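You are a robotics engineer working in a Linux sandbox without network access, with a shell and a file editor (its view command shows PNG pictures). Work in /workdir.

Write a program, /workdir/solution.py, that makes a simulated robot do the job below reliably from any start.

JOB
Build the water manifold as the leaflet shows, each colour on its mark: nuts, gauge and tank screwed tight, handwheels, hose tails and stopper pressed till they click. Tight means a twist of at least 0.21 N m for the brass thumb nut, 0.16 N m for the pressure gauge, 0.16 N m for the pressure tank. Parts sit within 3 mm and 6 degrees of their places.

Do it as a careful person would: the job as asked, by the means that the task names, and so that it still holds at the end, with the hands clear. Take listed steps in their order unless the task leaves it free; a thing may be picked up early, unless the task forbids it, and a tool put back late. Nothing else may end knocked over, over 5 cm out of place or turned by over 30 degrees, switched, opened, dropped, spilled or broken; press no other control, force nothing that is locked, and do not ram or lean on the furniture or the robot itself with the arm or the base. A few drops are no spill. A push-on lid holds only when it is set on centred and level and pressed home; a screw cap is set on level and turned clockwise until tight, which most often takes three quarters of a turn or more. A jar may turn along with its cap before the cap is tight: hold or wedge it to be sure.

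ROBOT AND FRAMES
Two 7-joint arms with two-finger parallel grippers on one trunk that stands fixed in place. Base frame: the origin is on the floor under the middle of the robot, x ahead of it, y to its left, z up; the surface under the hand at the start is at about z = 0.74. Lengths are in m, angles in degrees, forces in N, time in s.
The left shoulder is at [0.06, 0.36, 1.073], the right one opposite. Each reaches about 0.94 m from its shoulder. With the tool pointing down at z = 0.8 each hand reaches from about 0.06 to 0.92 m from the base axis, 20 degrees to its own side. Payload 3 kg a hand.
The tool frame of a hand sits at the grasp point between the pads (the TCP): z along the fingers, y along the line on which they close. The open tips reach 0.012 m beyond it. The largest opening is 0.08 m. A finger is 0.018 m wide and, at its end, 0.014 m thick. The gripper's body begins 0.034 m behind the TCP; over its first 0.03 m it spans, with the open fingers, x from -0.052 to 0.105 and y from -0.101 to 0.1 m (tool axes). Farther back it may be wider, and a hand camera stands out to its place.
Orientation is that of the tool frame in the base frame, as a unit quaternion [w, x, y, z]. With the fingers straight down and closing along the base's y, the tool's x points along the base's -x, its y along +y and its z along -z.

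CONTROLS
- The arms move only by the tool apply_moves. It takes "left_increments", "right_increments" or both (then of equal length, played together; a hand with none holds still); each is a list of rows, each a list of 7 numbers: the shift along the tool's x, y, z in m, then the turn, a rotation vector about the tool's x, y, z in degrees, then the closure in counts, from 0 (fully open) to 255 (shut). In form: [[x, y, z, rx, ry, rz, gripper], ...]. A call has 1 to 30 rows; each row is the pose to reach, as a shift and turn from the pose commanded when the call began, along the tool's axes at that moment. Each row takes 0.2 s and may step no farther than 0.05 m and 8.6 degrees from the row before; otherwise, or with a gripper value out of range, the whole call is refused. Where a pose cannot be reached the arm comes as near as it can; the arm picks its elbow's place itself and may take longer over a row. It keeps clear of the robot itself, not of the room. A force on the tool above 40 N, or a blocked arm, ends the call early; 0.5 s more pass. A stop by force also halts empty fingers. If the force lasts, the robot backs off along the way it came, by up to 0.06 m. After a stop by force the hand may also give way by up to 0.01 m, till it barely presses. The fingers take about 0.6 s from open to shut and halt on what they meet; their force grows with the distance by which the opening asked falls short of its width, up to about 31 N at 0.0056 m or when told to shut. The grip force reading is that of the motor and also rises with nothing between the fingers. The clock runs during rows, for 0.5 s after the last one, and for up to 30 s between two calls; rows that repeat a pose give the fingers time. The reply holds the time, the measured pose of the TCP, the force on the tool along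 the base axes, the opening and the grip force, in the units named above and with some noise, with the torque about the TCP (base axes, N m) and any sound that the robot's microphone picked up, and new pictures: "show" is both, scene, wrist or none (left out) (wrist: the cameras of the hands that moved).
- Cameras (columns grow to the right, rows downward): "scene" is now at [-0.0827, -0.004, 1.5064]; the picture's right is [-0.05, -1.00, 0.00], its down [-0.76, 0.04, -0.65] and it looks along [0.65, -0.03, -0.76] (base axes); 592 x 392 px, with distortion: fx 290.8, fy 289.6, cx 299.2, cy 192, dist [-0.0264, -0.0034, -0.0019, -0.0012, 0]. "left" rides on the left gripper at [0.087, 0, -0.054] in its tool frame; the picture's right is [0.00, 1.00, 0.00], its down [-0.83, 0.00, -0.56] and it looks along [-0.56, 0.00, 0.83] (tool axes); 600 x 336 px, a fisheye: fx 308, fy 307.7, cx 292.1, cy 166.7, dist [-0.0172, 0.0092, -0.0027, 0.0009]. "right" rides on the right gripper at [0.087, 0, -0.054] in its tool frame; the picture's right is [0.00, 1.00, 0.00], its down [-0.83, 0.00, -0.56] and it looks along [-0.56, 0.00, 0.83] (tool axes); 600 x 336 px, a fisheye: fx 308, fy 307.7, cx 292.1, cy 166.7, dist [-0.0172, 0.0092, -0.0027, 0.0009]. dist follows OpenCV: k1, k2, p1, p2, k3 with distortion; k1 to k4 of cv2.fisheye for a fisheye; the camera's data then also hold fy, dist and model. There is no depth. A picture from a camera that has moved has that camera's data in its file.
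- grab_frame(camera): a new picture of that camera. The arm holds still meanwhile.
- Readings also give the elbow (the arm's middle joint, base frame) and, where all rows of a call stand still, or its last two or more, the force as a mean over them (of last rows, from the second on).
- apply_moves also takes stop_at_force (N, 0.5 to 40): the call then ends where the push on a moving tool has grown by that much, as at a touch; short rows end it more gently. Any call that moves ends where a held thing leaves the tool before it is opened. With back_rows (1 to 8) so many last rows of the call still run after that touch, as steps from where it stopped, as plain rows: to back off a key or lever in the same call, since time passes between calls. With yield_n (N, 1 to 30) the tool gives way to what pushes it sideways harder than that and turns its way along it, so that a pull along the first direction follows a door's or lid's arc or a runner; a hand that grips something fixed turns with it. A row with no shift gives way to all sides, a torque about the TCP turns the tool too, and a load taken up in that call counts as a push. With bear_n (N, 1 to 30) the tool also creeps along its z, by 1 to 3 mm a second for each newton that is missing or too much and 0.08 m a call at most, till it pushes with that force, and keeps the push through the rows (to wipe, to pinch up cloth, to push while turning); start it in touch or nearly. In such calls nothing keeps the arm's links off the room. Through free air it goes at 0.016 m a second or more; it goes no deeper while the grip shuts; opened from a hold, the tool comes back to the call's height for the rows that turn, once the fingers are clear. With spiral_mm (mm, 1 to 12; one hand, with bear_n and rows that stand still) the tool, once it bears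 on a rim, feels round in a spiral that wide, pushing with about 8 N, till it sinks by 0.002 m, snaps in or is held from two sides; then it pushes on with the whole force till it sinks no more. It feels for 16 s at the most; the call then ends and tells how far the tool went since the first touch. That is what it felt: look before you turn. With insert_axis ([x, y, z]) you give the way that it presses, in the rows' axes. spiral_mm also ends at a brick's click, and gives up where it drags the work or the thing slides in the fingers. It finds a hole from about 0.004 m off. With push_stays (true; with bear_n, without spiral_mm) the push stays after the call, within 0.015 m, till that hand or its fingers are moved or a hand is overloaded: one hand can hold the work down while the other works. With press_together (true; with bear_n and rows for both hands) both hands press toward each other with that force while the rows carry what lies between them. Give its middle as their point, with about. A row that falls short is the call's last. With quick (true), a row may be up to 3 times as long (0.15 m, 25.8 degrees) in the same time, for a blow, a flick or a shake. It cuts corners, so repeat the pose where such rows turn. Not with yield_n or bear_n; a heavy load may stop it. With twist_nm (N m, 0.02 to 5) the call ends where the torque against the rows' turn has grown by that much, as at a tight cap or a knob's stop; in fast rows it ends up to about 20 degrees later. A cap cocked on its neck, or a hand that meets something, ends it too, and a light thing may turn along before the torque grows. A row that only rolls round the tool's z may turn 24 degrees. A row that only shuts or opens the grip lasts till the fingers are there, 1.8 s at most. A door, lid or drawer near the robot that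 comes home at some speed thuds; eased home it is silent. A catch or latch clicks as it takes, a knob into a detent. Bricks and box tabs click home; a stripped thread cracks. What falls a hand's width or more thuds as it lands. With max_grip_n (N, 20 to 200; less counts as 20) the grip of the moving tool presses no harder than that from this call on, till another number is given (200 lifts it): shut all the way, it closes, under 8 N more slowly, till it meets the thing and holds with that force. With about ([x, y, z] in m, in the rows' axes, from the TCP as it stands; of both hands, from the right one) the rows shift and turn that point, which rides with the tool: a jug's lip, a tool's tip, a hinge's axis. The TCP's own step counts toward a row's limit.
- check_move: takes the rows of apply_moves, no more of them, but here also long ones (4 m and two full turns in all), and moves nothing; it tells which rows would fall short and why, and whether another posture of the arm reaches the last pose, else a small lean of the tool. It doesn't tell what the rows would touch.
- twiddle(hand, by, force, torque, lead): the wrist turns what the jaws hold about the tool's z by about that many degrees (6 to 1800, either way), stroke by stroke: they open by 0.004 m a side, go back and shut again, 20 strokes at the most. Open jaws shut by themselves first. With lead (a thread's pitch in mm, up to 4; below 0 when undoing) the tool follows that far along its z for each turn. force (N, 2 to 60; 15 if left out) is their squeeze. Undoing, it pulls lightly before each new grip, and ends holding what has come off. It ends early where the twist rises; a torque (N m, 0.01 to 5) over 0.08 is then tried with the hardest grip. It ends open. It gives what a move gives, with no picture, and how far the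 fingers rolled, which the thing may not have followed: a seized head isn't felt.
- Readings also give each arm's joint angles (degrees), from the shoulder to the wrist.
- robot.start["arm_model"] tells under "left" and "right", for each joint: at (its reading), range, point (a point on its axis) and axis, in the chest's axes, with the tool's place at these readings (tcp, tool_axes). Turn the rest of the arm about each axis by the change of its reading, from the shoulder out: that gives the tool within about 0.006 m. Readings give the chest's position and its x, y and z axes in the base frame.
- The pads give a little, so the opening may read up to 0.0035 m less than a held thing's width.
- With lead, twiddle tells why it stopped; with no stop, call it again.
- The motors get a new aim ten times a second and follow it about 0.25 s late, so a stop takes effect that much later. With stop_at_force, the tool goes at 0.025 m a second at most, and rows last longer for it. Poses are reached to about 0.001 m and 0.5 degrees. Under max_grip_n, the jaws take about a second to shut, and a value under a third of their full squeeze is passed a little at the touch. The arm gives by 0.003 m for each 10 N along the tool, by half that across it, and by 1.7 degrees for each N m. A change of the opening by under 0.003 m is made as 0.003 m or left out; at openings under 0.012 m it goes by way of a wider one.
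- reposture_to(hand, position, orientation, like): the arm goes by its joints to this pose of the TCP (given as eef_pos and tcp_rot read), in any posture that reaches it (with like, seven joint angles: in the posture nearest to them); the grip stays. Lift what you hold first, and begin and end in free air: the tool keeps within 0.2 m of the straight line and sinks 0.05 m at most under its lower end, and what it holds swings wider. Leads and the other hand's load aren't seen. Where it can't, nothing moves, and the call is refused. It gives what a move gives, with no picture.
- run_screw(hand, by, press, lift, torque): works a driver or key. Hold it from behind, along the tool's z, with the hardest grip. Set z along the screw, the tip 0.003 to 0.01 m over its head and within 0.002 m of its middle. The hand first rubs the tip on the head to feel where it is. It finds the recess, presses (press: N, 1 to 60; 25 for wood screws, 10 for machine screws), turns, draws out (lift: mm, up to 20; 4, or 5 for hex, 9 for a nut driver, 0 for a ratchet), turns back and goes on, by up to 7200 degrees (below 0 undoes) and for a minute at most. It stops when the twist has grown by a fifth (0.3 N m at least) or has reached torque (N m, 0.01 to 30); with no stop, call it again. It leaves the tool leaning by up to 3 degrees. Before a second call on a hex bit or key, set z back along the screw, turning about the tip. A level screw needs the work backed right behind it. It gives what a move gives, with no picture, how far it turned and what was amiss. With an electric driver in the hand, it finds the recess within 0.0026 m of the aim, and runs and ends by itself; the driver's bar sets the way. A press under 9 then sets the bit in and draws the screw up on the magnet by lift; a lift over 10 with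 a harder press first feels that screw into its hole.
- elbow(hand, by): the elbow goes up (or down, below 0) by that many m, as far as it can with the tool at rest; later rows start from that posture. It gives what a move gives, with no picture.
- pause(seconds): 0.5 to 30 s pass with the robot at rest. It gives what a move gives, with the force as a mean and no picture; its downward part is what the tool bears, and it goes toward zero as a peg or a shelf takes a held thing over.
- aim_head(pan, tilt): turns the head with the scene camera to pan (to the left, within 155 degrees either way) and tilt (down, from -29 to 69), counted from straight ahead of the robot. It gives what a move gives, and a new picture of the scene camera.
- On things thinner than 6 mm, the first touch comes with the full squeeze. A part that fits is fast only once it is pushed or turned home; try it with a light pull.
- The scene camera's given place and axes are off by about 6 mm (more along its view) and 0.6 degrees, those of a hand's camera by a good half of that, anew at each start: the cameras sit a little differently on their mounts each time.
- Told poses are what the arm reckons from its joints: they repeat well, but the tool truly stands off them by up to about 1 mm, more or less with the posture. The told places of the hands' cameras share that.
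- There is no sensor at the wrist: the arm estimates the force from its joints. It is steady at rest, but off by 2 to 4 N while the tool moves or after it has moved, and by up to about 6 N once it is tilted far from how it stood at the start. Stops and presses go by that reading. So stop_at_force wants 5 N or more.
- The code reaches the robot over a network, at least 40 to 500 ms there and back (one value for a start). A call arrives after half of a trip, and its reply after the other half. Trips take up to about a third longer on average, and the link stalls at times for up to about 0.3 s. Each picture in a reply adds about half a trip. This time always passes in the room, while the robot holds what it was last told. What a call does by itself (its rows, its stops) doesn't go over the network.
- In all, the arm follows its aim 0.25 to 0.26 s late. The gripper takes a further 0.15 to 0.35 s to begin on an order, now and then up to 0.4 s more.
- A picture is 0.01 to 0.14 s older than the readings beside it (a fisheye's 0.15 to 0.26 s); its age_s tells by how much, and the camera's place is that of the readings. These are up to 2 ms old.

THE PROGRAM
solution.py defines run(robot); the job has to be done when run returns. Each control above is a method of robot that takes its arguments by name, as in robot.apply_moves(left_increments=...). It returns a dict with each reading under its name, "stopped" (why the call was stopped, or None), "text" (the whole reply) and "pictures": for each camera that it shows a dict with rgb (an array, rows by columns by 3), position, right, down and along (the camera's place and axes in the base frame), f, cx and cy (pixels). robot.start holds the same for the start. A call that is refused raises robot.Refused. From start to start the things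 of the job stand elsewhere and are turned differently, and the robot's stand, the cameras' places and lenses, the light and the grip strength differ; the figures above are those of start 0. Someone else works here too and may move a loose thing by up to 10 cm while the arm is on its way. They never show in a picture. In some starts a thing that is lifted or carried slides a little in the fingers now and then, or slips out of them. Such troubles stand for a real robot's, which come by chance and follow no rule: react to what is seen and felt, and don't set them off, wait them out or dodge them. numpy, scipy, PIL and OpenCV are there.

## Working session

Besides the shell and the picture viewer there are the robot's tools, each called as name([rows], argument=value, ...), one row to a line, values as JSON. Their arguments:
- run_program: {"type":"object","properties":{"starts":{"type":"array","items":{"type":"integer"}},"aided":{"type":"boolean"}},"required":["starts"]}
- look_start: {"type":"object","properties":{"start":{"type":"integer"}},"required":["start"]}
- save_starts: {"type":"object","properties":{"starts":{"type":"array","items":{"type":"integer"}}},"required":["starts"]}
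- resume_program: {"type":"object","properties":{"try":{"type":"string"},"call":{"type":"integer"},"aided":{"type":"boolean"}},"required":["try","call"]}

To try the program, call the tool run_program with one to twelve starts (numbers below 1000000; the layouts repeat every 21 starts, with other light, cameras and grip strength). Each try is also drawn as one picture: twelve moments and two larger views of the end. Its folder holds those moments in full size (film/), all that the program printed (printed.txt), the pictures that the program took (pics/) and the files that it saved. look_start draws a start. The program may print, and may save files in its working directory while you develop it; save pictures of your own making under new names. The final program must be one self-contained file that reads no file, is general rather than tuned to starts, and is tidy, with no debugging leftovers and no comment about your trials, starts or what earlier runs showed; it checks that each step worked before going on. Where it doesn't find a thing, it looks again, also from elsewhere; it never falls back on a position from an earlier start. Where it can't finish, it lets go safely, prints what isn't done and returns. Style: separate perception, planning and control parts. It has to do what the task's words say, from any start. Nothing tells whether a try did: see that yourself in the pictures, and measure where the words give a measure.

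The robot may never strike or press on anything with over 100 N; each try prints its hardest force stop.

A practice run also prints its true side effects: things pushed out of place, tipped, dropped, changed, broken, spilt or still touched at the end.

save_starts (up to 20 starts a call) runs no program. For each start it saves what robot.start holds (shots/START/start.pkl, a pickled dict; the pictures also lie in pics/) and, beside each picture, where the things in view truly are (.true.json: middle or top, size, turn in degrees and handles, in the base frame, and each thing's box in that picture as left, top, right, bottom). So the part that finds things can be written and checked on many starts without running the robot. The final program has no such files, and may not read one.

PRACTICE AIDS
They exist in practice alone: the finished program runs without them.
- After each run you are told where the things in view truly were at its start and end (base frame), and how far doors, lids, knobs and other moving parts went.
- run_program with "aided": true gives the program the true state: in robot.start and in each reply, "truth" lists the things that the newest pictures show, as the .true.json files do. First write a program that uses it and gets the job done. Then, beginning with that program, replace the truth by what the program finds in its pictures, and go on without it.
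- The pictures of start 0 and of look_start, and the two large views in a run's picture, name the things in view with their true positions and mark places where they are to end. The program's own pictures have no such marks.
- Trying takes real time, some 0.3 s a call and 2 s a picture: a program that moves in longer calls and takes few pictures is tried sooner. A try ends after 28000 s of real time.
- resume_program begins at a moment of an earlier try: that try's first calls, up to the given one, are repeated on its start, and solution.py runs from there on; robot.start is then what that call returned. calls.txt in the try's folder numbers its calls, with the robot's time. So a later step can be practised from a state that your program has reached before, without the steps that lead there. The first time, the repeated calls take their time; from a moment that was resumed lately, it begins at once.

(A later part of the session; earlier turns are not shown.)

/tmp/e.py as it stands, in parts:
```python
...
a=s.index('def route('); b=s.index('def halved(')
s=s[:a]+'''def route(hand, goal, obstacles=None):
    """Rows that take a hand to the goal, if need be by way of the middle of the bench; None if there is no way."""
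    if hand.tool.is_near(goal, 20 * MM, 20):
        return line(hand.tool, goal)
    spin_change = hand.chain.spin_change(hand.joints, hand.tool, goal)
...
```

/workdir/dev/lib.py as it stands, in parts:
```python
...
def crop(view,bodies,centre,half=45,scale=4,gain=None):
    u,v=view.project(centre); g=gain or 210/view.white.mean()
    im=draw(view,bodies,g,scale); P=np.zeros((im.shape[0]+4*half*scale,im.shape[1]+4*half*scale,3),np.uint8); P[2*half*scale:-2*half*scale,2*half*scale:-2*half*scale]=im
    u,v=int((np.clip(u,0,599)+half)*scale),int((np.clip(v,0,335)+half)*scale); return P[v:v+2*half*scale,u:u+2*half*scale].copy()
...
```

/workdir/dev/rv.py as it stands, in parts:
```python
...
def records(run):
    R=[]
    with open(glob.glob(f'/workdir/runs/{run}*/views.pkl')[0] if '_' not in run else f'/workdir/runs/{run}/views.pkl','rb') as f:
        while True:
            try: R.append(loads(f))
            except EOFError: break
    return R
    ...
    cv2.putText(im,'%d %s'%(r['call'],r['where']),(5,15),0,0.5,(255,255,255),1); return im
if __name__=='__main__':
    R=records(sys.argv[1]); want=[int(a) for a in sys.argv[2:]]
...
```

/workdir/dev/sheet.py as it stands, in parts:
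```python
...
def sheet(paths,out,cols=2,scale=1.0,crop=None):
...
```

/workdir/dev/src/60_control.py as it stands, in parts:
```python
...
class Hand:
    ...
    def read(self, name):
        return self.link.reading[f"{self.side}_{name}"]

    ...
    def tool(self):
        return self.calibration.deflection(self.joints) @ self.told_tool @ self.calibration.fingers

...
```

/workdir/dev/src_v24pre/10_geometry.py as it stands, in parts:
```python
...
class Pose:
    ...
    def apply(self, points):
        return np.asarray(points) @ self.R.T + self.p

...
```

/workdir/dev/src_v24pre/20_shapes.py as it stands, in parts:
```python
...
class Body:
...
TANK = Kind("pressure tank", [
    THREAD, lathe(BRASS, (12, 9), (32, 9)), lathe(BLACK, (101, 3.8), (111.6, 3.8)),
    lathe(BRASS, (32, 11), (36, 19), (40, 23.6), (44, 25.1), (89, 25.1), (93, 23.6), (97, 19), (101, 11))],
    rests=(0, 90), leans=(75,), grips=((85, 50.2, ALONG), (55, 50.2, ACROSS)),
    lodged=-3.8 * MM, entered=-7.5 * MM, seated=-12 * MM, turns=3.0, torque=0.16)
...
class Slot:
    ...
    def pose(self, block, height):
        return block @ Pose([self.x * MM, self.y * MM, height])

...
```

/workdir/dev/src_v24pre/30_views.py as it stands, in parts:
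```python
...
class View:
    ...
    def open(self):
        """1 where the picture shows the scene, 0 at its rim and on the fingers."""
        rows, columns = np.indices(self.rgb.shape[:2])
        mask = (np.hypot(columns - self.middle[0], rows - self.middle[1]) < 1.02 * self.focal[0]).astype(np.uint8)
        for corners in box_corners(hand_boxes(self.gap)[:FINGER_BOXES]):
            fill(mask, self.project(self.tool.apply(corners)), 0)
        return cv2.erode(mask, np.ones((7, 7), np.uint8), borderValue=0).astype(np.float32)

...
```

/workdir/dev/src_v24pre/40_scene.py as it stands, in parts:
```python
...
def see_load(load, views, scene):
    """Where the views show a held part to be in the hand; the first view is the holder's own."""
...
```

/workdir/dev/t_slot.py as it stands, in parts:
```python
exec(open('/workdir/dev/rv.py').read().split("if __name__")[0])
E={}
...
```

View /workdir/runs/024_start55/film.png

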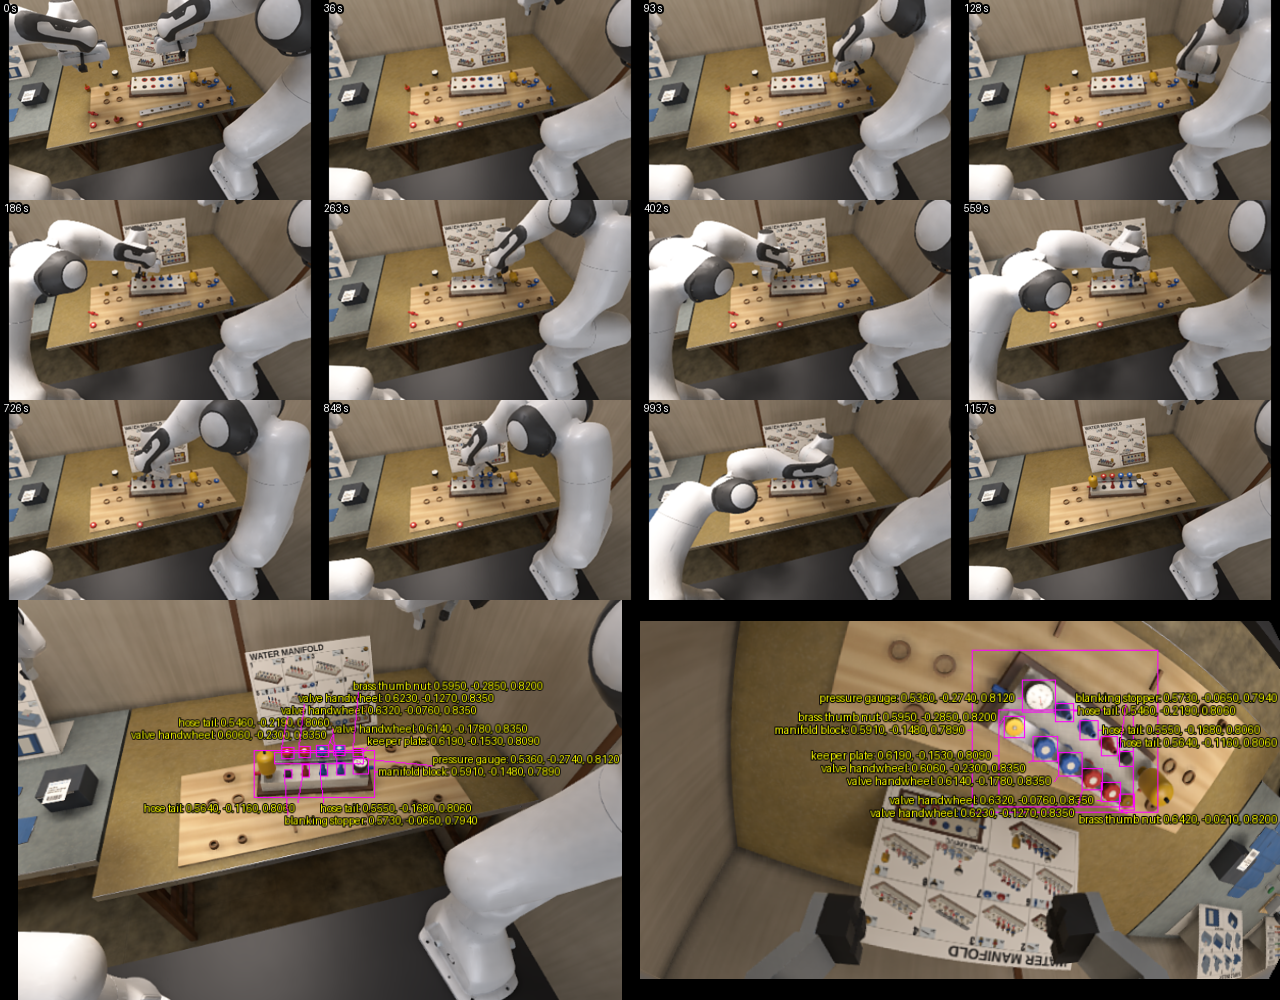

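```bash
cd /workdir; awk '/===== pressure tank/{f=1} f' runs/024_start57/log.txt | cut -c1-200 | head -100
```

```text
 489  1089 ===== pressure tank at +134 mm along the block real 2279
 489  1089 aim R pressure tank t93 y113 (0.589 -0.384 0.774) spin 113 tilt 0 open 66 cost 63
 493  1099 confirm pressure tank ag 0.82 share 0.76 shift [ 0.27  0.12 -0.02]
 493  1099 pick R pressure tank t91 y115 (0.589 -0.384 0.774) spin 115 tilt 0 open 66 cost 61
 499  1110 aim R pressure tank t90 y135 (0.438 0.086 0.773) spin 135 tilt 1 open 60 cost 12
 501  1116 load pressure tank firm 0.36 slid 0.33 ag 0.81 n 39 was [54.79 -0.   -1.8 ] [-1.    0.    0.02] is [55.27  0.58 -1.35] [-1.   -0.02  0.01]
 504  1123 aim L pressure tank t90 y135 (0.438 0.086 0.778) spin 135 tilt 0 open 66 cost 29
 508  1136 confirm pressure tank ag 0.80 share 0.83 shift [ 0.08 -0.1  -0.02]
 508  1136 pick L pressure tank t95 y135 (0.440 0.086 0.776) spin 135 tilt 0 open 66 cost 26
 514  1149 aim L  (0.423 0.000 0.950) spin -90 tilt 48 open 60 cost 0
 521  1162 load pressure tank firm 0.58 slid 0.61 ag 0.58 n 113 was [54.48  0.   -4.36] [-1.    0.    0.09] is [54.74  1.95 -1.22] [-1.    0.    0.06]
 526  1171 aim R  (0.543 -0.286 0.876) spin 161 tilt 0 open 64 cost 3
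 530  1181 load pressure tank firm 0.56 slid 0.59 ag 0.54 n 42 was [-0.46  0.   84.5 ] [-0. -0. -1.] is [-1.39 -0.88 83.9 ] [ 0.  0. -1.]
 530  1181 block ag 0.94 n 207 [-0.23 -0.48  0.86] -0.08
 534  1188 touch excess -1.5
 536  1190 height 4.0 entered -7.5 off [-0.32  0.03]
 537  1192 height -0.5 entered -7.5 off [-0.04  0.29]
 538  1194 height -0.4 entered -7.5 off [0.76 0.09]
 540  1212    > apply_moves {'bear_n': 12, 'spiral_mm': 4}  ['the right tool went since the first touch: [-0.0008, 0.0006, -0.0007]']
 541  1213 height -1.0 entered -7.5 off [-0.61  0.09]
 542  1215 load pressure tank firm 0.49 slid 0.55 ag 0.62 n 39 was [ 0.23 -0.86 82.4 ] [ 0.  0. -1.] is [-1.26 -0.62 82.04] [ 0.01  0.   -1.  ]
 542  1215 block ag 0.92 n 203 [-0.32 -0.11 -0.25] 0.04
 546  1221 touch excess -0.2
 549  1225 height 3.4 entered -7.5 off [0.27 0.06]
 550  1226 height -0.4 entered -7.5 off [0.61 0.09]
 551  1228 height -0.4 entered -7.5 off [0.48 0.12]
 553  1247    > apply_moves {'bear_n': 12, 'spiral_mm': 4}  ['the right tool went since the first touch: [-0.0028, -0.0017, -0.0004]']
 554  1248 height -0.8 entered -7.5 off [-2.63 -0.76]
 555  1250 load pressure tank firm 0.51 slid 0.57 ag 0.57 n 35 was [-1.   -0.61 81.81] [ 0.01  0.   -1.  ] is [-2.21 -0.7  81.33] [ 0.01  0.   -1.  ]
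 555  1250 block ag 0.92 n 212 [ 0.19  0.35 -0.17] -0.01
 556  1252 load pressure tank firm 0.52 slid 0.54 ag 0.58 n 32 was [-2.21 -0.7  81.33] [ 0.01  0.   -1.  ] is [-2.36 -0.33 81.45] [ 0.01  0.   -1.  ]
 556  1252 block ag 0.92 n 194 [-0.1  -0.09  0.34] -0.01
 559  1256 touch excess -0.2
 562  1260 height 4.6 entered -7.5 off [ 0.27 -0.02]
 563  1262 height -0.5 entered -7.5 off [ 0.37 -0.02]
 564  1264 height -0.5 entered -7.5 off [ 0.07 -0.12]
 566  1283    > apply_moves {'bear_n': 12, 'spiral_mm': 4}  ['the right tool went since the first touch: [-0.0027, 0.0001, -0.0005]']
 567  1284 height -0.9 entered -7.5 off [-2.72  0.62]
 568  1285 SETBACK the pressure tank did not go in
 569  1287 aim R  (0.543 -0.286 0.873) spin 176 tilt 1 open 64 cost 1
 571  1289 load pressure tank firm 0.52 slid 0.58 ag 0.59 n 34 was [-2.11 -0.33 81.22] [ 0.01  0.   -1.  ] is [-2.96 -0.9  80.84] [ 0.02  0.01 -1.  ]
 571  1289 block ag 0.93 n 223 [-0.16  0.3  -0.25] 0.03
 574  1293 touch excess -0.1
 577  1297 height 4.1 entered -7.5 off [-0.49 -0.22]
 578  1299 height -0.8 entered -7.5 off [ 0.47 -0.22]
 579  1301 height -0.8 entered -7.5 off [ 0.03 -0.12]
 581  1319    > apply_moves {'bear_n': 12, 'spiral_mm': 4}  ['the right tool went since the first touch: [-0.0016, 0.0016, -0.0005]']
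 582  1321 height -1.2 entered -7.5 off [-1.61  1.3 ]
 583  1323 load pressure tank firm 0.45 slid 0.58 ag 0.70 n 38 was [-2.86 -0.9  80.75] [ 0.02  0.01 -1.  ] is [-3.07 -0.86 80.91] [ 0.02  0.01 -1.  ]
 583  1323 block ag 0.94 n 206 [ 0.08 -0.05  0.11] -0.02
 584  1324 load pressure tank firm 0.48 slid 0.59 ag 0.71 n 39 was [-3.07 -0.86 80.91] [ 0.02  0.01 -1.  ] is [-3.31 -0.66 81.2 ] [ 0.02  0.01 -1.  ]
 584  1324 block ag 0.93 n 206 [ 0.16 -0.39 -0.55] 0.0
 588  1331 touch excess -0.7
 590  1333 height 3.9 entered -7.5 off [0.51 0.21]
 591  1335 height -0.8 entered -7.5 off [0.91 0.11]
 592  1337 height -0.9 entered -7.5 off [ 0.57 -0.09]
 594  1356    > apply_moves {'bear_n': 12, 'spiral_mm': 4}  ['the right tool went since the first touch: [-0.002, -0.0017, -0.0006]']
 595  1357 height -1.5 entered -7.5 off [-1.02 -2.12]
 596  1359 load pressure tank firm 0.56 slid 0.52 ag 0.54 n 30 was [-2.52 -0.65 80.51] [ 0.02  0.01 -1.  ] is [-3.97 -1.06 80.13] [ 0.03  0.01 -1.  ]
 596  1359 block ag 0.95 n 213 [-0.29  0.27  0.57] 0.0
 597  1360 load pressure tank firm 0.43 slid 0.40 ag 0.68 n 36 was [-3.97 -1.06 80.13] [ 0.03  0.01 -1.  ] is [-4.14 -1.19 80.49] [ 0.03  0.01 -1.  ]
 597  1360 block ag 0.93 n 207 [ 0.12 -0.01 -0.16] -0.02
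 600  1366 touch excess -1.5
 602  1368 height 4.2 entered -7.5 off [-0.58 -0.18]
 603  1370 height -0.7 entered -7.5 off [ 0.82 -0.18]
 604  1372 height -0.8 entered -7.5 off [ 0.82 -0.18]
 606  1390    > apply_moves {'bear_n': 12, 'spiral_mm': 4}  ['the right tool went since the first touch: [-0.0033, 0.0003, -0.0004]']
 607  1392 height -1.2 entered -7.5 off [-3.39  0.35]
 608  1393 SETBACK the pressure tank did not go in
 609  1395 aim R  (0.542 -0.286 0.871) spin -169 tilt 2 open 64 cost 1
 611  1397 load pressure tank firm 0.52 slid 0.69 ag 0.65 n 39 was [-2.54 -1.17 79.1 ] [ 0.03  0.01 -1.  ] is [-2.54 -1.34 79.22] [ 0.03  0.01 -1.  ]
 611  1397 block ag 0.93 n 217 [-0.05  0.   -0.24] -0.02
 615  1403 touch excess -0.6
 618  1406 height 3.9 entered -7.5 off [ 0.6  -0.06]
 619  1408 height -0.6 entered -7.5 off [ 0.1  -0.36]
 620  1410 height -0.4 entered -7.5 off [0.9  0.04]
 622  1422    > apply_moves {'bear_n': 12, 'spiral_mm': 4} stopped in row 2 (right hand): it sank and bears again, or is held from two sides; the commanded pose is now the measured one ['the right too
 623  1424 height -7.1 entered -7.5 off [3.63 1.38]
 625  1435 pull rise -0.0 sank 1.3
 627  1439 aim R  (0.542 -0.286 0.874) spin 20 tilt 0 open 60 cost 1
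 629  1441 block ag 0.90 n 105 [2.24 0.7  0.33] 0.55
 629  1441 slot pressure tank at +134 mm along the block ag 0.80 n 118 share 0.90 [-0.03  0.23  3.61]
 642  1496    > twiddle {'by': 180, 'force': 25, 'torque': 0.22, 'lead': 1.5000000000000002} the twist at the wrist rose to the torque asked for ['fingers rolled: 135.0', 'strokes: 3']
 643  1497 block ag 0.77 n 60 [-0.33  1.22 -0.26] 0.03
 643  1497 slot pressure tank at +134 mm along the block ag 0.76 n 113 share 0.85 [-0.51 -0.17 -0.44]
```

```bash
cd /workdir; awk '/===== pressure tank/{f=1} f' runs/024_start79/log.txt | cut -c1-200 | head -60; awk '$1>=534 && $1<=539' runs/024_start49/calls.log | cut -c1-380; awk '$1>=53 && $1<=58' runs/024_start79/calls.log | cut -c1-380
```

```text
 550  1173 ===== pressure tank at +134 mm along the block real 2537
 550  1173 aim L pressure tank t90 y-121 (0.584 -0.004 0.773) spin -121 tilt 0 open 66 cost 24
 552  1181 confirm pressure tank ag 0.81 share 0.94 shift [ 1.07 -2.64 -0.04]
 552  1181 pick L pressure tank t90 y-120 (0.585 -0.007 0.774) spin -120 tilt 0 open 66 cost 23
 557  1191 aim L  (0.420 0.000 0.950) spin -90 tilt 45 open 60 cost 0
 564  1202 load pressure tank firm 0.58 slid 0.61 ag 0.58 n 117 was [54.81  0.    0.44] [-1. -0. -0.] is [54.79 -2.44  1.61] [-1.    0.01  0.  ]
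 568  1211 aim R  (0.471 -0.157 0.876) spin 156 tilt 0 open 64 cost 3
 572  1220 load pressure tank firm 0.95 slid 0.75 ag 0.38 n 40 was [ 0.32  0.   84.98] [-0.  0. -1.] is [-1.7   1.1  96.69] [ 0.01  0.   -1.  ]
 572  1220 block ag 0.95 n 174 [0.1  0.28 1.79] 0.12
 577  1228 height 3.6 entered -7.5 off [-0.45 -0.39]
 578  1230 height -7.0 entered -7.5 off [0.04 0.49]
 578  1230 height -7.0 entered -7.5 off [0.04 0.49]
 578  1230 height -7.0 entered -7.5 off [0.04 0.49]
 580  1238 pull rise 4.7 sank 0.9
 580  1238 SETBACK the thread of the pressure tank did not catch
 581  1239 aim R  (0.473 -0.156 0.889) spin 126 tilt 1 open 64 cost 2
 583  1242 load pressure tank firm 0.63 slid 0.72 ag 0.54 n 55 was [-1.7   1.1  96.69] [ 0.01  0.   -1.  ] is [-4.36  0.92 95.43] [ 0.04  0.   -1.  ]
 583  1242 block ag 0.88 n 60 [ 0.11  0.01 -0.91] -0.18
 589  1250 height 4.1 entered -7.5 off [0.49 0.85]
 590  1252 height -5.2 entered -7.5 off [0.23 0.78]
 590  1252 height -5.2 entered -7.5 off [0.23 0.78]
 590  1252 height -5.2 entered -7.5 off [0.23 0.78]
 592  1260 pull rise 6.0 sank 1.5
 592  1260 SETBACK the thread of the pressure tank did not catch
 593  1261 aim R  (0.472 -0.156 0.887) spin 171 tilt 2 open 64 cost 3
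 595  1265 load pressure tank firm 0.71 slid 0.70 ag 0.40 n 40 was [-4.36  0.92 95.43] [ 0.04  0.   -1.  ] is [-6.37  1.54 95.31] [ 0.06 -0.   -1.  ]
 595  1265 block ag 0.90 n 209 [-0.21 -0.12  0.1 ] 0.23
 602  1274 height 3.6 entered -7.5 off [-1.12  0.25]
 603  1277 height -12.8 entered -7.5 off [ 0.08 -0.49]
 603  1277 height -12.8 entered -7.5 off [ 0.08 -0.49]
 603  1277 height -12.8 entered -7.5 off [ 0.08 -0.49]
 605  1286 pull rise -0.4 sank 0.1
 607  1288 aim R  (0.472 -0.157 0.874) spin 0 tilt 0 open 60 cost 1
 609  1290 block ag 0.95 n 159 [ 0.01 -0.3  -0.72] -0.14
 609  1290 slot pressure tank at +134 mm along the block ag 0.49 n 73 share 0.66 [0.14 0.19 3.26]
 617  1311    > apply_moves {'twist_nm': 0.35, 'max_grip_n': 20} stopped in row 9 (right hand): the torque grew by the amount asked; the commanded pose is now the measured one []
 626  1348    > twiddle {'by': 180, 'force': 25, 'torque': 0.22, 'lead': 1.5000000000000002} the twist at the wrist rose to the torque asked for ['fingers rolled: 41.0', 'strokes: 2']
 627  1350 block ag 0.91 n 178 [ 0.18 -0.04  0.68] 0.23
 627  1350 slot pressure tank at +134 mm along the block ag 0.74 n 103 share 0.76 [-0.03 -0.04 -0.13]
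534 1095.4 2404 l apply_moves 2 {} [0.6365, -0.1949, 0.8888] spin 16.0 tilt 0.1 gap 0.0475 F [-1.1, 1.4, -0.6] T [-0.09, -0.2, -0.16] q [46.0, 64.9, -4.8, 42.6, 4.5, 72.6, 58.6] elb [0.288, 0.1342, 1.1322]  []
535 1096.4 2405 l apply_moves 2 {} [0.6364, -0.1952, 0.8895] spin 16.0 tilt 0.5 gap 0.0475 F [-0.9, 2.4, 0.3] T [-0.04, -0.2, -0.23] q [45.7, 65.3, -4.5, 41.8, 4.8, 73.1, 58.4] elb [0.2888, 0.1341, 1.1299]  []
536 1097.9 2407 l apply_moves 2 {} [0.6352, -0.2046, 0.8905] spin 16.0 tilt 0.2 gap 0.0475 F [0.1, 1.6, 0.9] T [-0.11, -0.09, -0.01] q [47.4, 74.0, -10.8, 26.1, 10.4, 80.5, 58.6] elb [0.292, 0.1302, 1.082]  []
537 1098.9 2409 l apply_moves 9 {'stop_at_force': 7} [0.6349, -0.2049, 0.89] spin 16.0 tilt 0.3 gap 0.0475 F [-0.6, 0.4, 0.5] T [-0.09, -0.04, -0.16] q [47.4, 73.9, -10.8, 26.4, 10.3, 80.3, 58.6] elb [0.2921, 0.1299, 1.083]  ['left hand out of reach, approached as far as the arm can: row 2 (row 2: the arm is stretched; short by 0.003 m and 0.0 degrees)']
538 1099.9 2410 l apply_moves 2 {} [0.6353, -0.2049, 0.9006] spin 16.0 tilt 0.3 gap 0.0475 F [0.1, -0.2, -1.0] T [0.06, -0.17, -0.17] q [47.4, 72.9, -10.7, 26.7, 10.1, 81.0, 58.6] elb [0.2921, 0.1299, 1.089]  []
539 1101.0 2412 l apply_moves 4 {} [0.634, -0.2033, 0.9248] spin 16.0 tilt 0.3 gap 0.0475 F [0.8, 0.3, 0.2] T [0.13, -0.03, -0.11] q [46.6, 71.5, -8.0, 25.4, 7.4, 83.5, 59.2] elb [0.292, 0.1309, 1.0961]  ['left hand out of reach, approached as far as the arm can: row 3 (row 3: the arm is stretched; short by 0.013 m and 0.0 degrees)']
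53 104.8 205 l apply_moves 2 {'max_grip_n': 200} [0.2894, -0.2183, 0.7947] spin -15.1 tilt 0.1 gap 0.0113 F [-0.8, -0.3, 0.2] T [-0.06, -0.11, -0.01] q [38.8, 42.1, 30.4, 108.5, -33.0, 38.4, 74.2] elb [0.24, 0.1621, 1.2603]  []
54 106.3 208 l apply_moves 4 {} [0.2892, -0.2177, 0.825] spin -15.1 tilt 0.1 gap 0.007 F [-0.9, 0.9, -0.8] T [-0.26, -0.08, -0.02] q [37.3, 38.5, 32.4, 109.7, -30.7, 40.7, 72.8] elb [0.2331, 0.1729, 1.277]  []
56 109.5 218 l apply_moves 11 {} [0.4139, 0.0538, 0.8648] spin 17.9 tilt 0.3 gap 0.007 F [-1.0, 0.5, -0.2] T [-0.08, -0.15, -0.12] q [7.9, 10.0, 31.4, 143.8, -10.7, 27.8, 66.3] elb [0.1771, 0.3001, 1.3721]  []
57 111.1 223 l apply_moves 2 {} [0.4206, 0.0528, 0.8617] spin 17.9 tilt 1.3 gap 0.007 F [9.2, 1.9, 30.8] T [-0.22, -0.17, -0.04] q [8.4, 11.1, 30.4, 143.3, -12.8, 26.4, 67.7] elb [0.1829, 0.2998, 1.3691]  []
58 112.5 228 l apply_moves 4 {} [0.4139, 0.0552, 0.8978] spin 18.1 tilt 0.4 gap 0.007 F [-1.4, 1.1, -2.4] T [-0.23, -0.24, -0.02] q [7.1, 4.2, 33.2, 144.0, -4.5, 32.2, 62.1] elb [0.146, 0.304, 1.3829]  []
```

```bash
cd /workdir; export OMP_NUM_THREADS=1; python3 dev/rv.py 024_start57 | tr ')' '\n' | tail -24 | tr '\n' ' '; python3 dev/rv.py 024_start57 530 539 611 621; cp v/a.png v/b.png; python3 dev/rv.py 024_start79 564 572 583 595; cat dev/src/40_scene.py | sed -n '/^def confirm/,$p'
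```

```text
, (521, 'advance/hand_over' , (530, 'seat/hover' , (539, 'advance/seat' , (542, 'advance/seat' , (552, 'advance/seat' , (555, 'advance/seat' , (556, 'seat/line_up' , (565, 'advance/seat' , (568, 'advance/seat' , (571, 'seat/hover' , (580, 'advance/seat' , (583, 'advance/seat' , (584, 'seat/line_up' , (593, 'advance/seat' , (596, 'advance/seat' , (597, 'seat/line_up' , (605, 'advance/seat' , (608, 'advance/seat' , (611, 'seat/hover' , (621, 'advance/seat' , (629, 'finish/hover' , (629, 'finish/inspect' , (643, 'finish/inspect' ] def confirm(body, view, scene):
    """The loose part as a close view shows it, or None if it is not there."""
    others = scene.bodies(body)
    if body.kind is not PLATE:
        body = identify([body.kind], body.centre, [view, *body.views[:3]], scene, others)
    if body is None:
        return None
    fit = fit_pose(body, [view], (4, 3, 2, 2), TOUCH_UP, others=others)
    share = share_in(view, fit.body, others)
    say("confirm", body.kind.name, "ag %.2f share %.2f" % (fit.agreement, share), "shift", (fit.body.centre - body.centre) / MM)  #DBG
    return replace(fit.body, views=body.views) if min(fit.agreement, share) > 0.25 and fit.agreement + share > 0.95 else None


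def see_load(load, views, scene):
    """Where the views show a held part to be in the hand; the first view is the holder's own."""
    tool, body, others = views[0].tool, Body(load.kind, views[0].tool @ load.pose), scene.bodies()
    firm = fit_pose(body, views, (8, 5, 3, 2, 2), IN_HAND, tool.R, others)
    slid = fit_pose(body, views, (18, 12, 8, 6, 4, 3, 2, 2), SLID_IN_HAND, tool.R, others)
    if min(firm.agreement, slid.agreement) < 0.35 and max(firm.agreement, slid.agreement) < 0.6:
        starts = [Body(body.kind, body.pose.turned(turn(tool.y, angle), tool.p).shifted(-sag * UP))
                  for angle, sag in itertools.product((-24, -12, 0, 12, 24), (0, 8 * MM))]
        likeliest = max(starts, key=lambda start: sum(share_in(view, start, []) for view in views))
        other = fit_pose(likeliest, views, (12, 8, 6, 4, 3, 2, 2), SLID_IN_HAND, tool.R, others)
        slid = min(slid, other, key=lambda fit: fit.error)
    fit = slid if slid.error < firm.error - 0.17 and slid.support > 12 else firm
    say("load", load.kind.name, "firm %.2f slid %.2f ag %.2f n %d" % (firm.error, slid.error, fit.agreement, fit.support), "was", load.pose.p / MM, load.pose.z, "is", tool.local(fit.body.pose.p) / MM, fit.body.pose.z @ tool.R)  #DBG
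    return replace(load, pose=tool.inverse() @ fit.body.pose) if fit.agreement > 0.35 else load


def fit_marks(scene, block, views, leeway, held=()):
    """The block's marks fitted to the views, leaving out what the parts hide of them."""
    marks = Body(MARKS, block.shifted((BLOCK_TOP - block.p[2]) * UP))
    others = [*held, *(Body(slot.kind.installed, slot.pose(marks.pose, slot.kind.seated)) for slot in scene.filled)]
    fit = fit_pose(marks, views, (8, 5, 3, 2, 2), leeway, others=others)
    if fit.agreement < 0.75:
        fit = min(fit, fit_pose(marks, views, (24, 16, 10, 6, 4, 2, 2), leeway, others=others), key=lambda fit: fit.error)
    return fit


def follow_block(scene, views, held=()):
    """Brings the block's pose up to date; false if the views show that its marks are not about where they were."""
    fit = fit_marks(scene, scene.block, views, NUDGED, held)
    say("block ag %.2f n %d" % (fit.agreement, fit.support), (fit.body.pose.p - scene.block.p) / MM, round(wrap(heading(fit.body.pose.x) - heading(scene.block.x)), 2))  #DBG
    if found := fit.support > 3 + fit.shown / 2:
        scene.block = fit.body.pose
    return found or fit.shown < 20


def see_slot(slot, views, scene):
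    """How well the views bear out that the slot holds its part, from -1 to 1, and how far above its seat that is."""
    seated, others = scene.installed(slot), [scene.installed(other) for other in scene.filled if (other.x, other.y) != (slot.x, slot.y)]
    starts = [Body(seated.kind, seated.pose.shifted(proud * UP)) for proud in np.arange(0, slot.kind.lodged - slot.kind.seated, 6 * MM)]
    start = max(starts, key=lambda start: sum(share_in(view, start, others) for view in views))
    fit = fit_pose(start, views, (10, 6, 4, 2, 2), IN_SLOT, others=others)
    share = np.mean([share_in(view, fit.body, others) for view in views])
    say("slot", str(slot), "ag %.2f n %d share %.2f" % (fit.agreement, fit.support, share), (fit.body.pose.p - seated.pose.p) / MM)  #DBG
    return share, fit.body.pose.p[2] - seated.pose.p[2]
```

View /workdir/v/b.png

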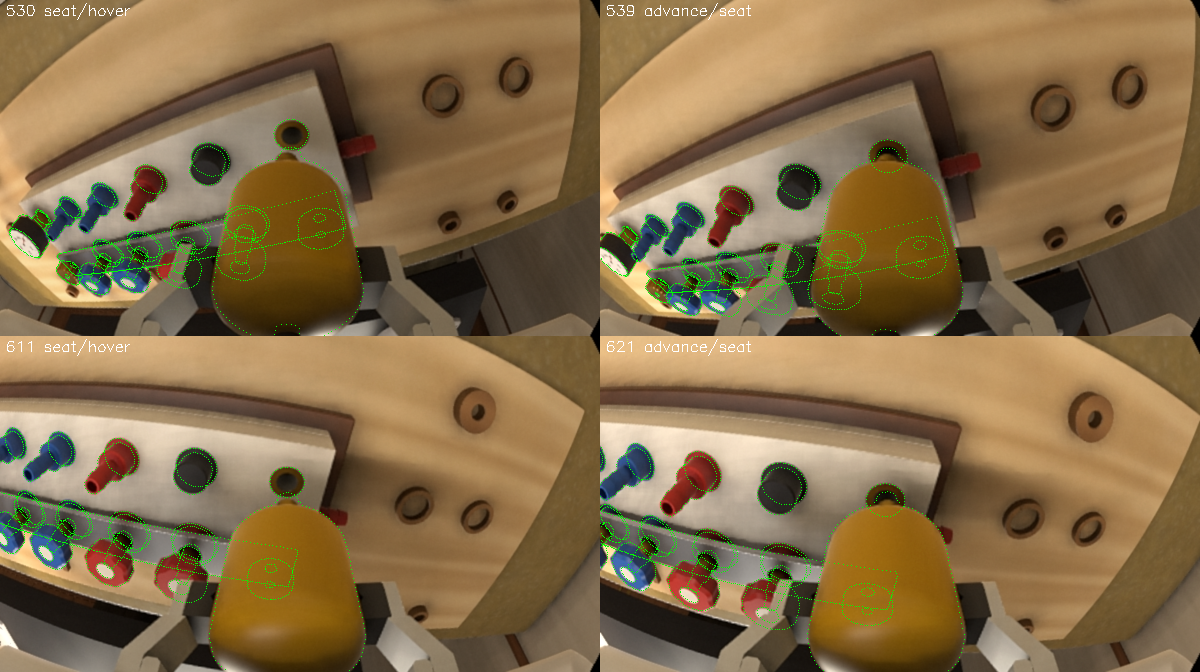

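View /workdir/v/a.png

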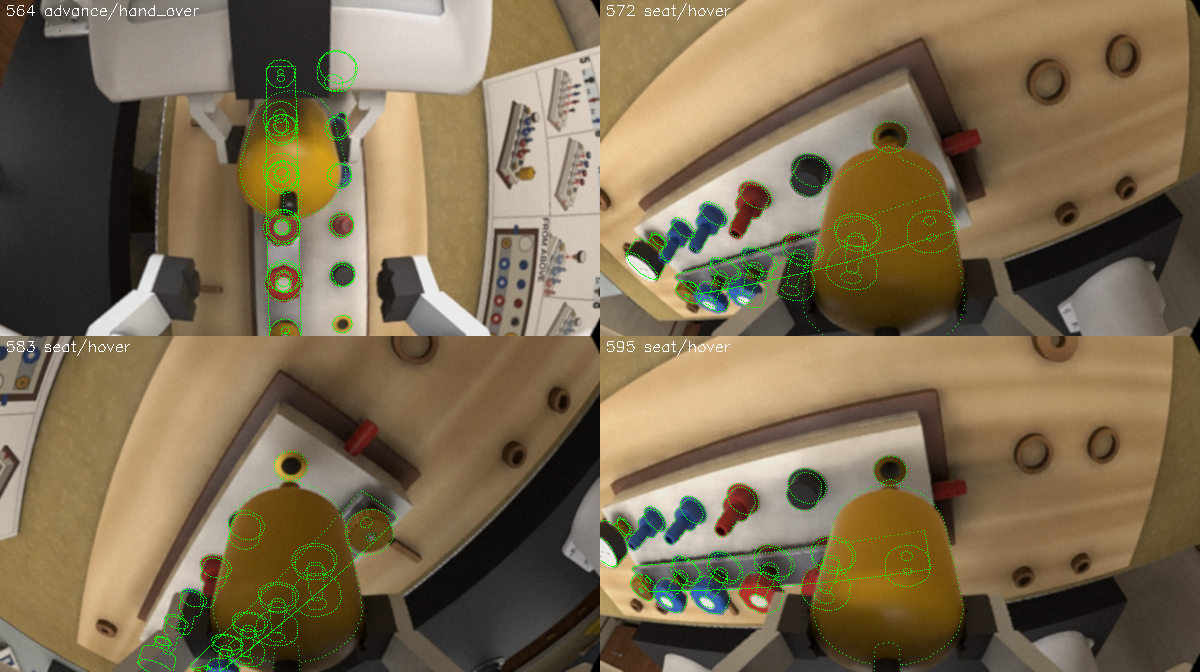

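```bash
cd /workdir; export OMP_NUM_THREADS=1; cat > /tmp/t.py <<'EOF'
exec(open('/workdir/dev/rv.py').read().split("if __name__")[0])
ims=[]
for run in sorted(glob.glob('/workdir/runs/02[34]_start*')):
    name=os.path.basename(run)
    R=[r for r in records(name) if r['where']=='seat/hover' and any(l and l.kind is TANK for l in r['loads'].values())]
    for r in R[:3]:
        v=r['view']; load=r['loads'][v.side]
        S=r['scene']; S.hands=[]
        l2=see_load(load,[v],S); b=Body(TANK,v.tool@l2.pose)
        im=crop(v,[b],b.pose.apply([0,0,0.012]),half=24,scale=5)
        cv2.putText(im,'%s %d'%(name[2:].replace('start',''),r['call']),(3,14),0,0.45,(255,255,255),1)
        cv2.putText(im,'%.1f %.1f t%.1f'%(l2.pose.p[0]*1000,l2.pose.p[2]*1000,np.degrees(l2.pose.z[0])),(3,232),0,0.45,(255,255,255),1)
        ims.append(im)
sheet(ims,'/workdir/v/a.png',5)
EOF
python3 /tmp/t.py; grep -n "TANK\|GAUGE" dev/src/20_shapes.py; for d in runs/01[78]_* runs/02[34]_*; do echo -n "$d: "; awk '/===== pressure gauge/{f=1} /===== pressure tank/{printf " || "} f&&/touch excess/{printf "ex%s ",$5} f&&/spiral/{printf "SP "} f&&/pull rise/{printf "pull%s ",$5}' $d/log.txt; echo; done
```

```text
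155:GAUGE = Kind("pressure gauge", [THREAD, lathe(BRASS, (12, 8.4), (31.4, 8.4)), lathe(BLACK, (31.4, 20.6), (49.5, 20.6)),
160:TANK = Kind("pressure tank", [
165:ROUND_PARTS = [*CARTRIDGES.values(), *TAILS.values(), *HANDWHEELS.values(), NUT, GAUGE, TANK]
223:         Slot(GAUGE, -END_X, TAIL_ROW), Slot(TANK, END_X, TAIL_ROW)]
runs/017_start0: ex0.1 pull-0.0  || ex-2.4 pull-0.1 
runs/017_start17: ex0.5 pull-0.1  || ex-2.2 SP pull0.0 
runs/017_start5: 
runs/017_start6: ex0.3 pull0.0  || ex-1.7 pull0.2 
runs/017_start8: ex-0.2 pull0.0  || ex-1.5 pull-0.0 
runs/017_start9: ex0.0 pull-0.0  || ex-1.4 pull0.0 
runs/018_start12: ex0.7 pull0.0  || ex-2.3 pull0.0 
runs/018_start16: 
runs/018_start18: ex0.3 pull-0.0  || ex-1.0 pull0.1 
runs/018_start19: 
runs/018_start3: ex0.6 pull-0.0  || ex-1.6 pull0.4 
runs/018_start5: ex0.8 pull0.0  || ex-1.5 pull0.1 
runs/023_start22: ex1.4 pull0.0  || pull0.0 
runs/023_start25: ex1.5 pull-0.0  || ex0.2 SP pull-0.0 
runs/023_start28: 
runs/023_start32: ex0.6 pull-0.0  || ex-0.9 pull0.0 
runs/023_start44: ex-0.7 pull-0.0  || ex-1.3 SP pull-0.1 
runs/023_start73: ex0.9 pull-0.0  || ex-1.7 SP pull0.0 
runs/024_start49: ex0.6 pull0.0  || pull-0.0 
runs/024_start55: ex0.5 pull-0.0  || ex-0.9 pull-0.1 
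runs/024_start56: ex-0.0 pull-0.0  || ex-1.1 pull-0.0 
runs/024_start57: ex1.6 pull-0.0  || ex-1.5 SP ex-0.2 SP ex-0.2 SP ex-0.1 SP ex-0.7 SP ex-1.5 SP ex-0.6 SP pull-0.0 
runs/024_start61: ex0.8 pull-0.0  || pull-0.0 
runs/024_start79: ex0.8 pull0.0  || pull4.7 pull6.0 pull-0.4 
```

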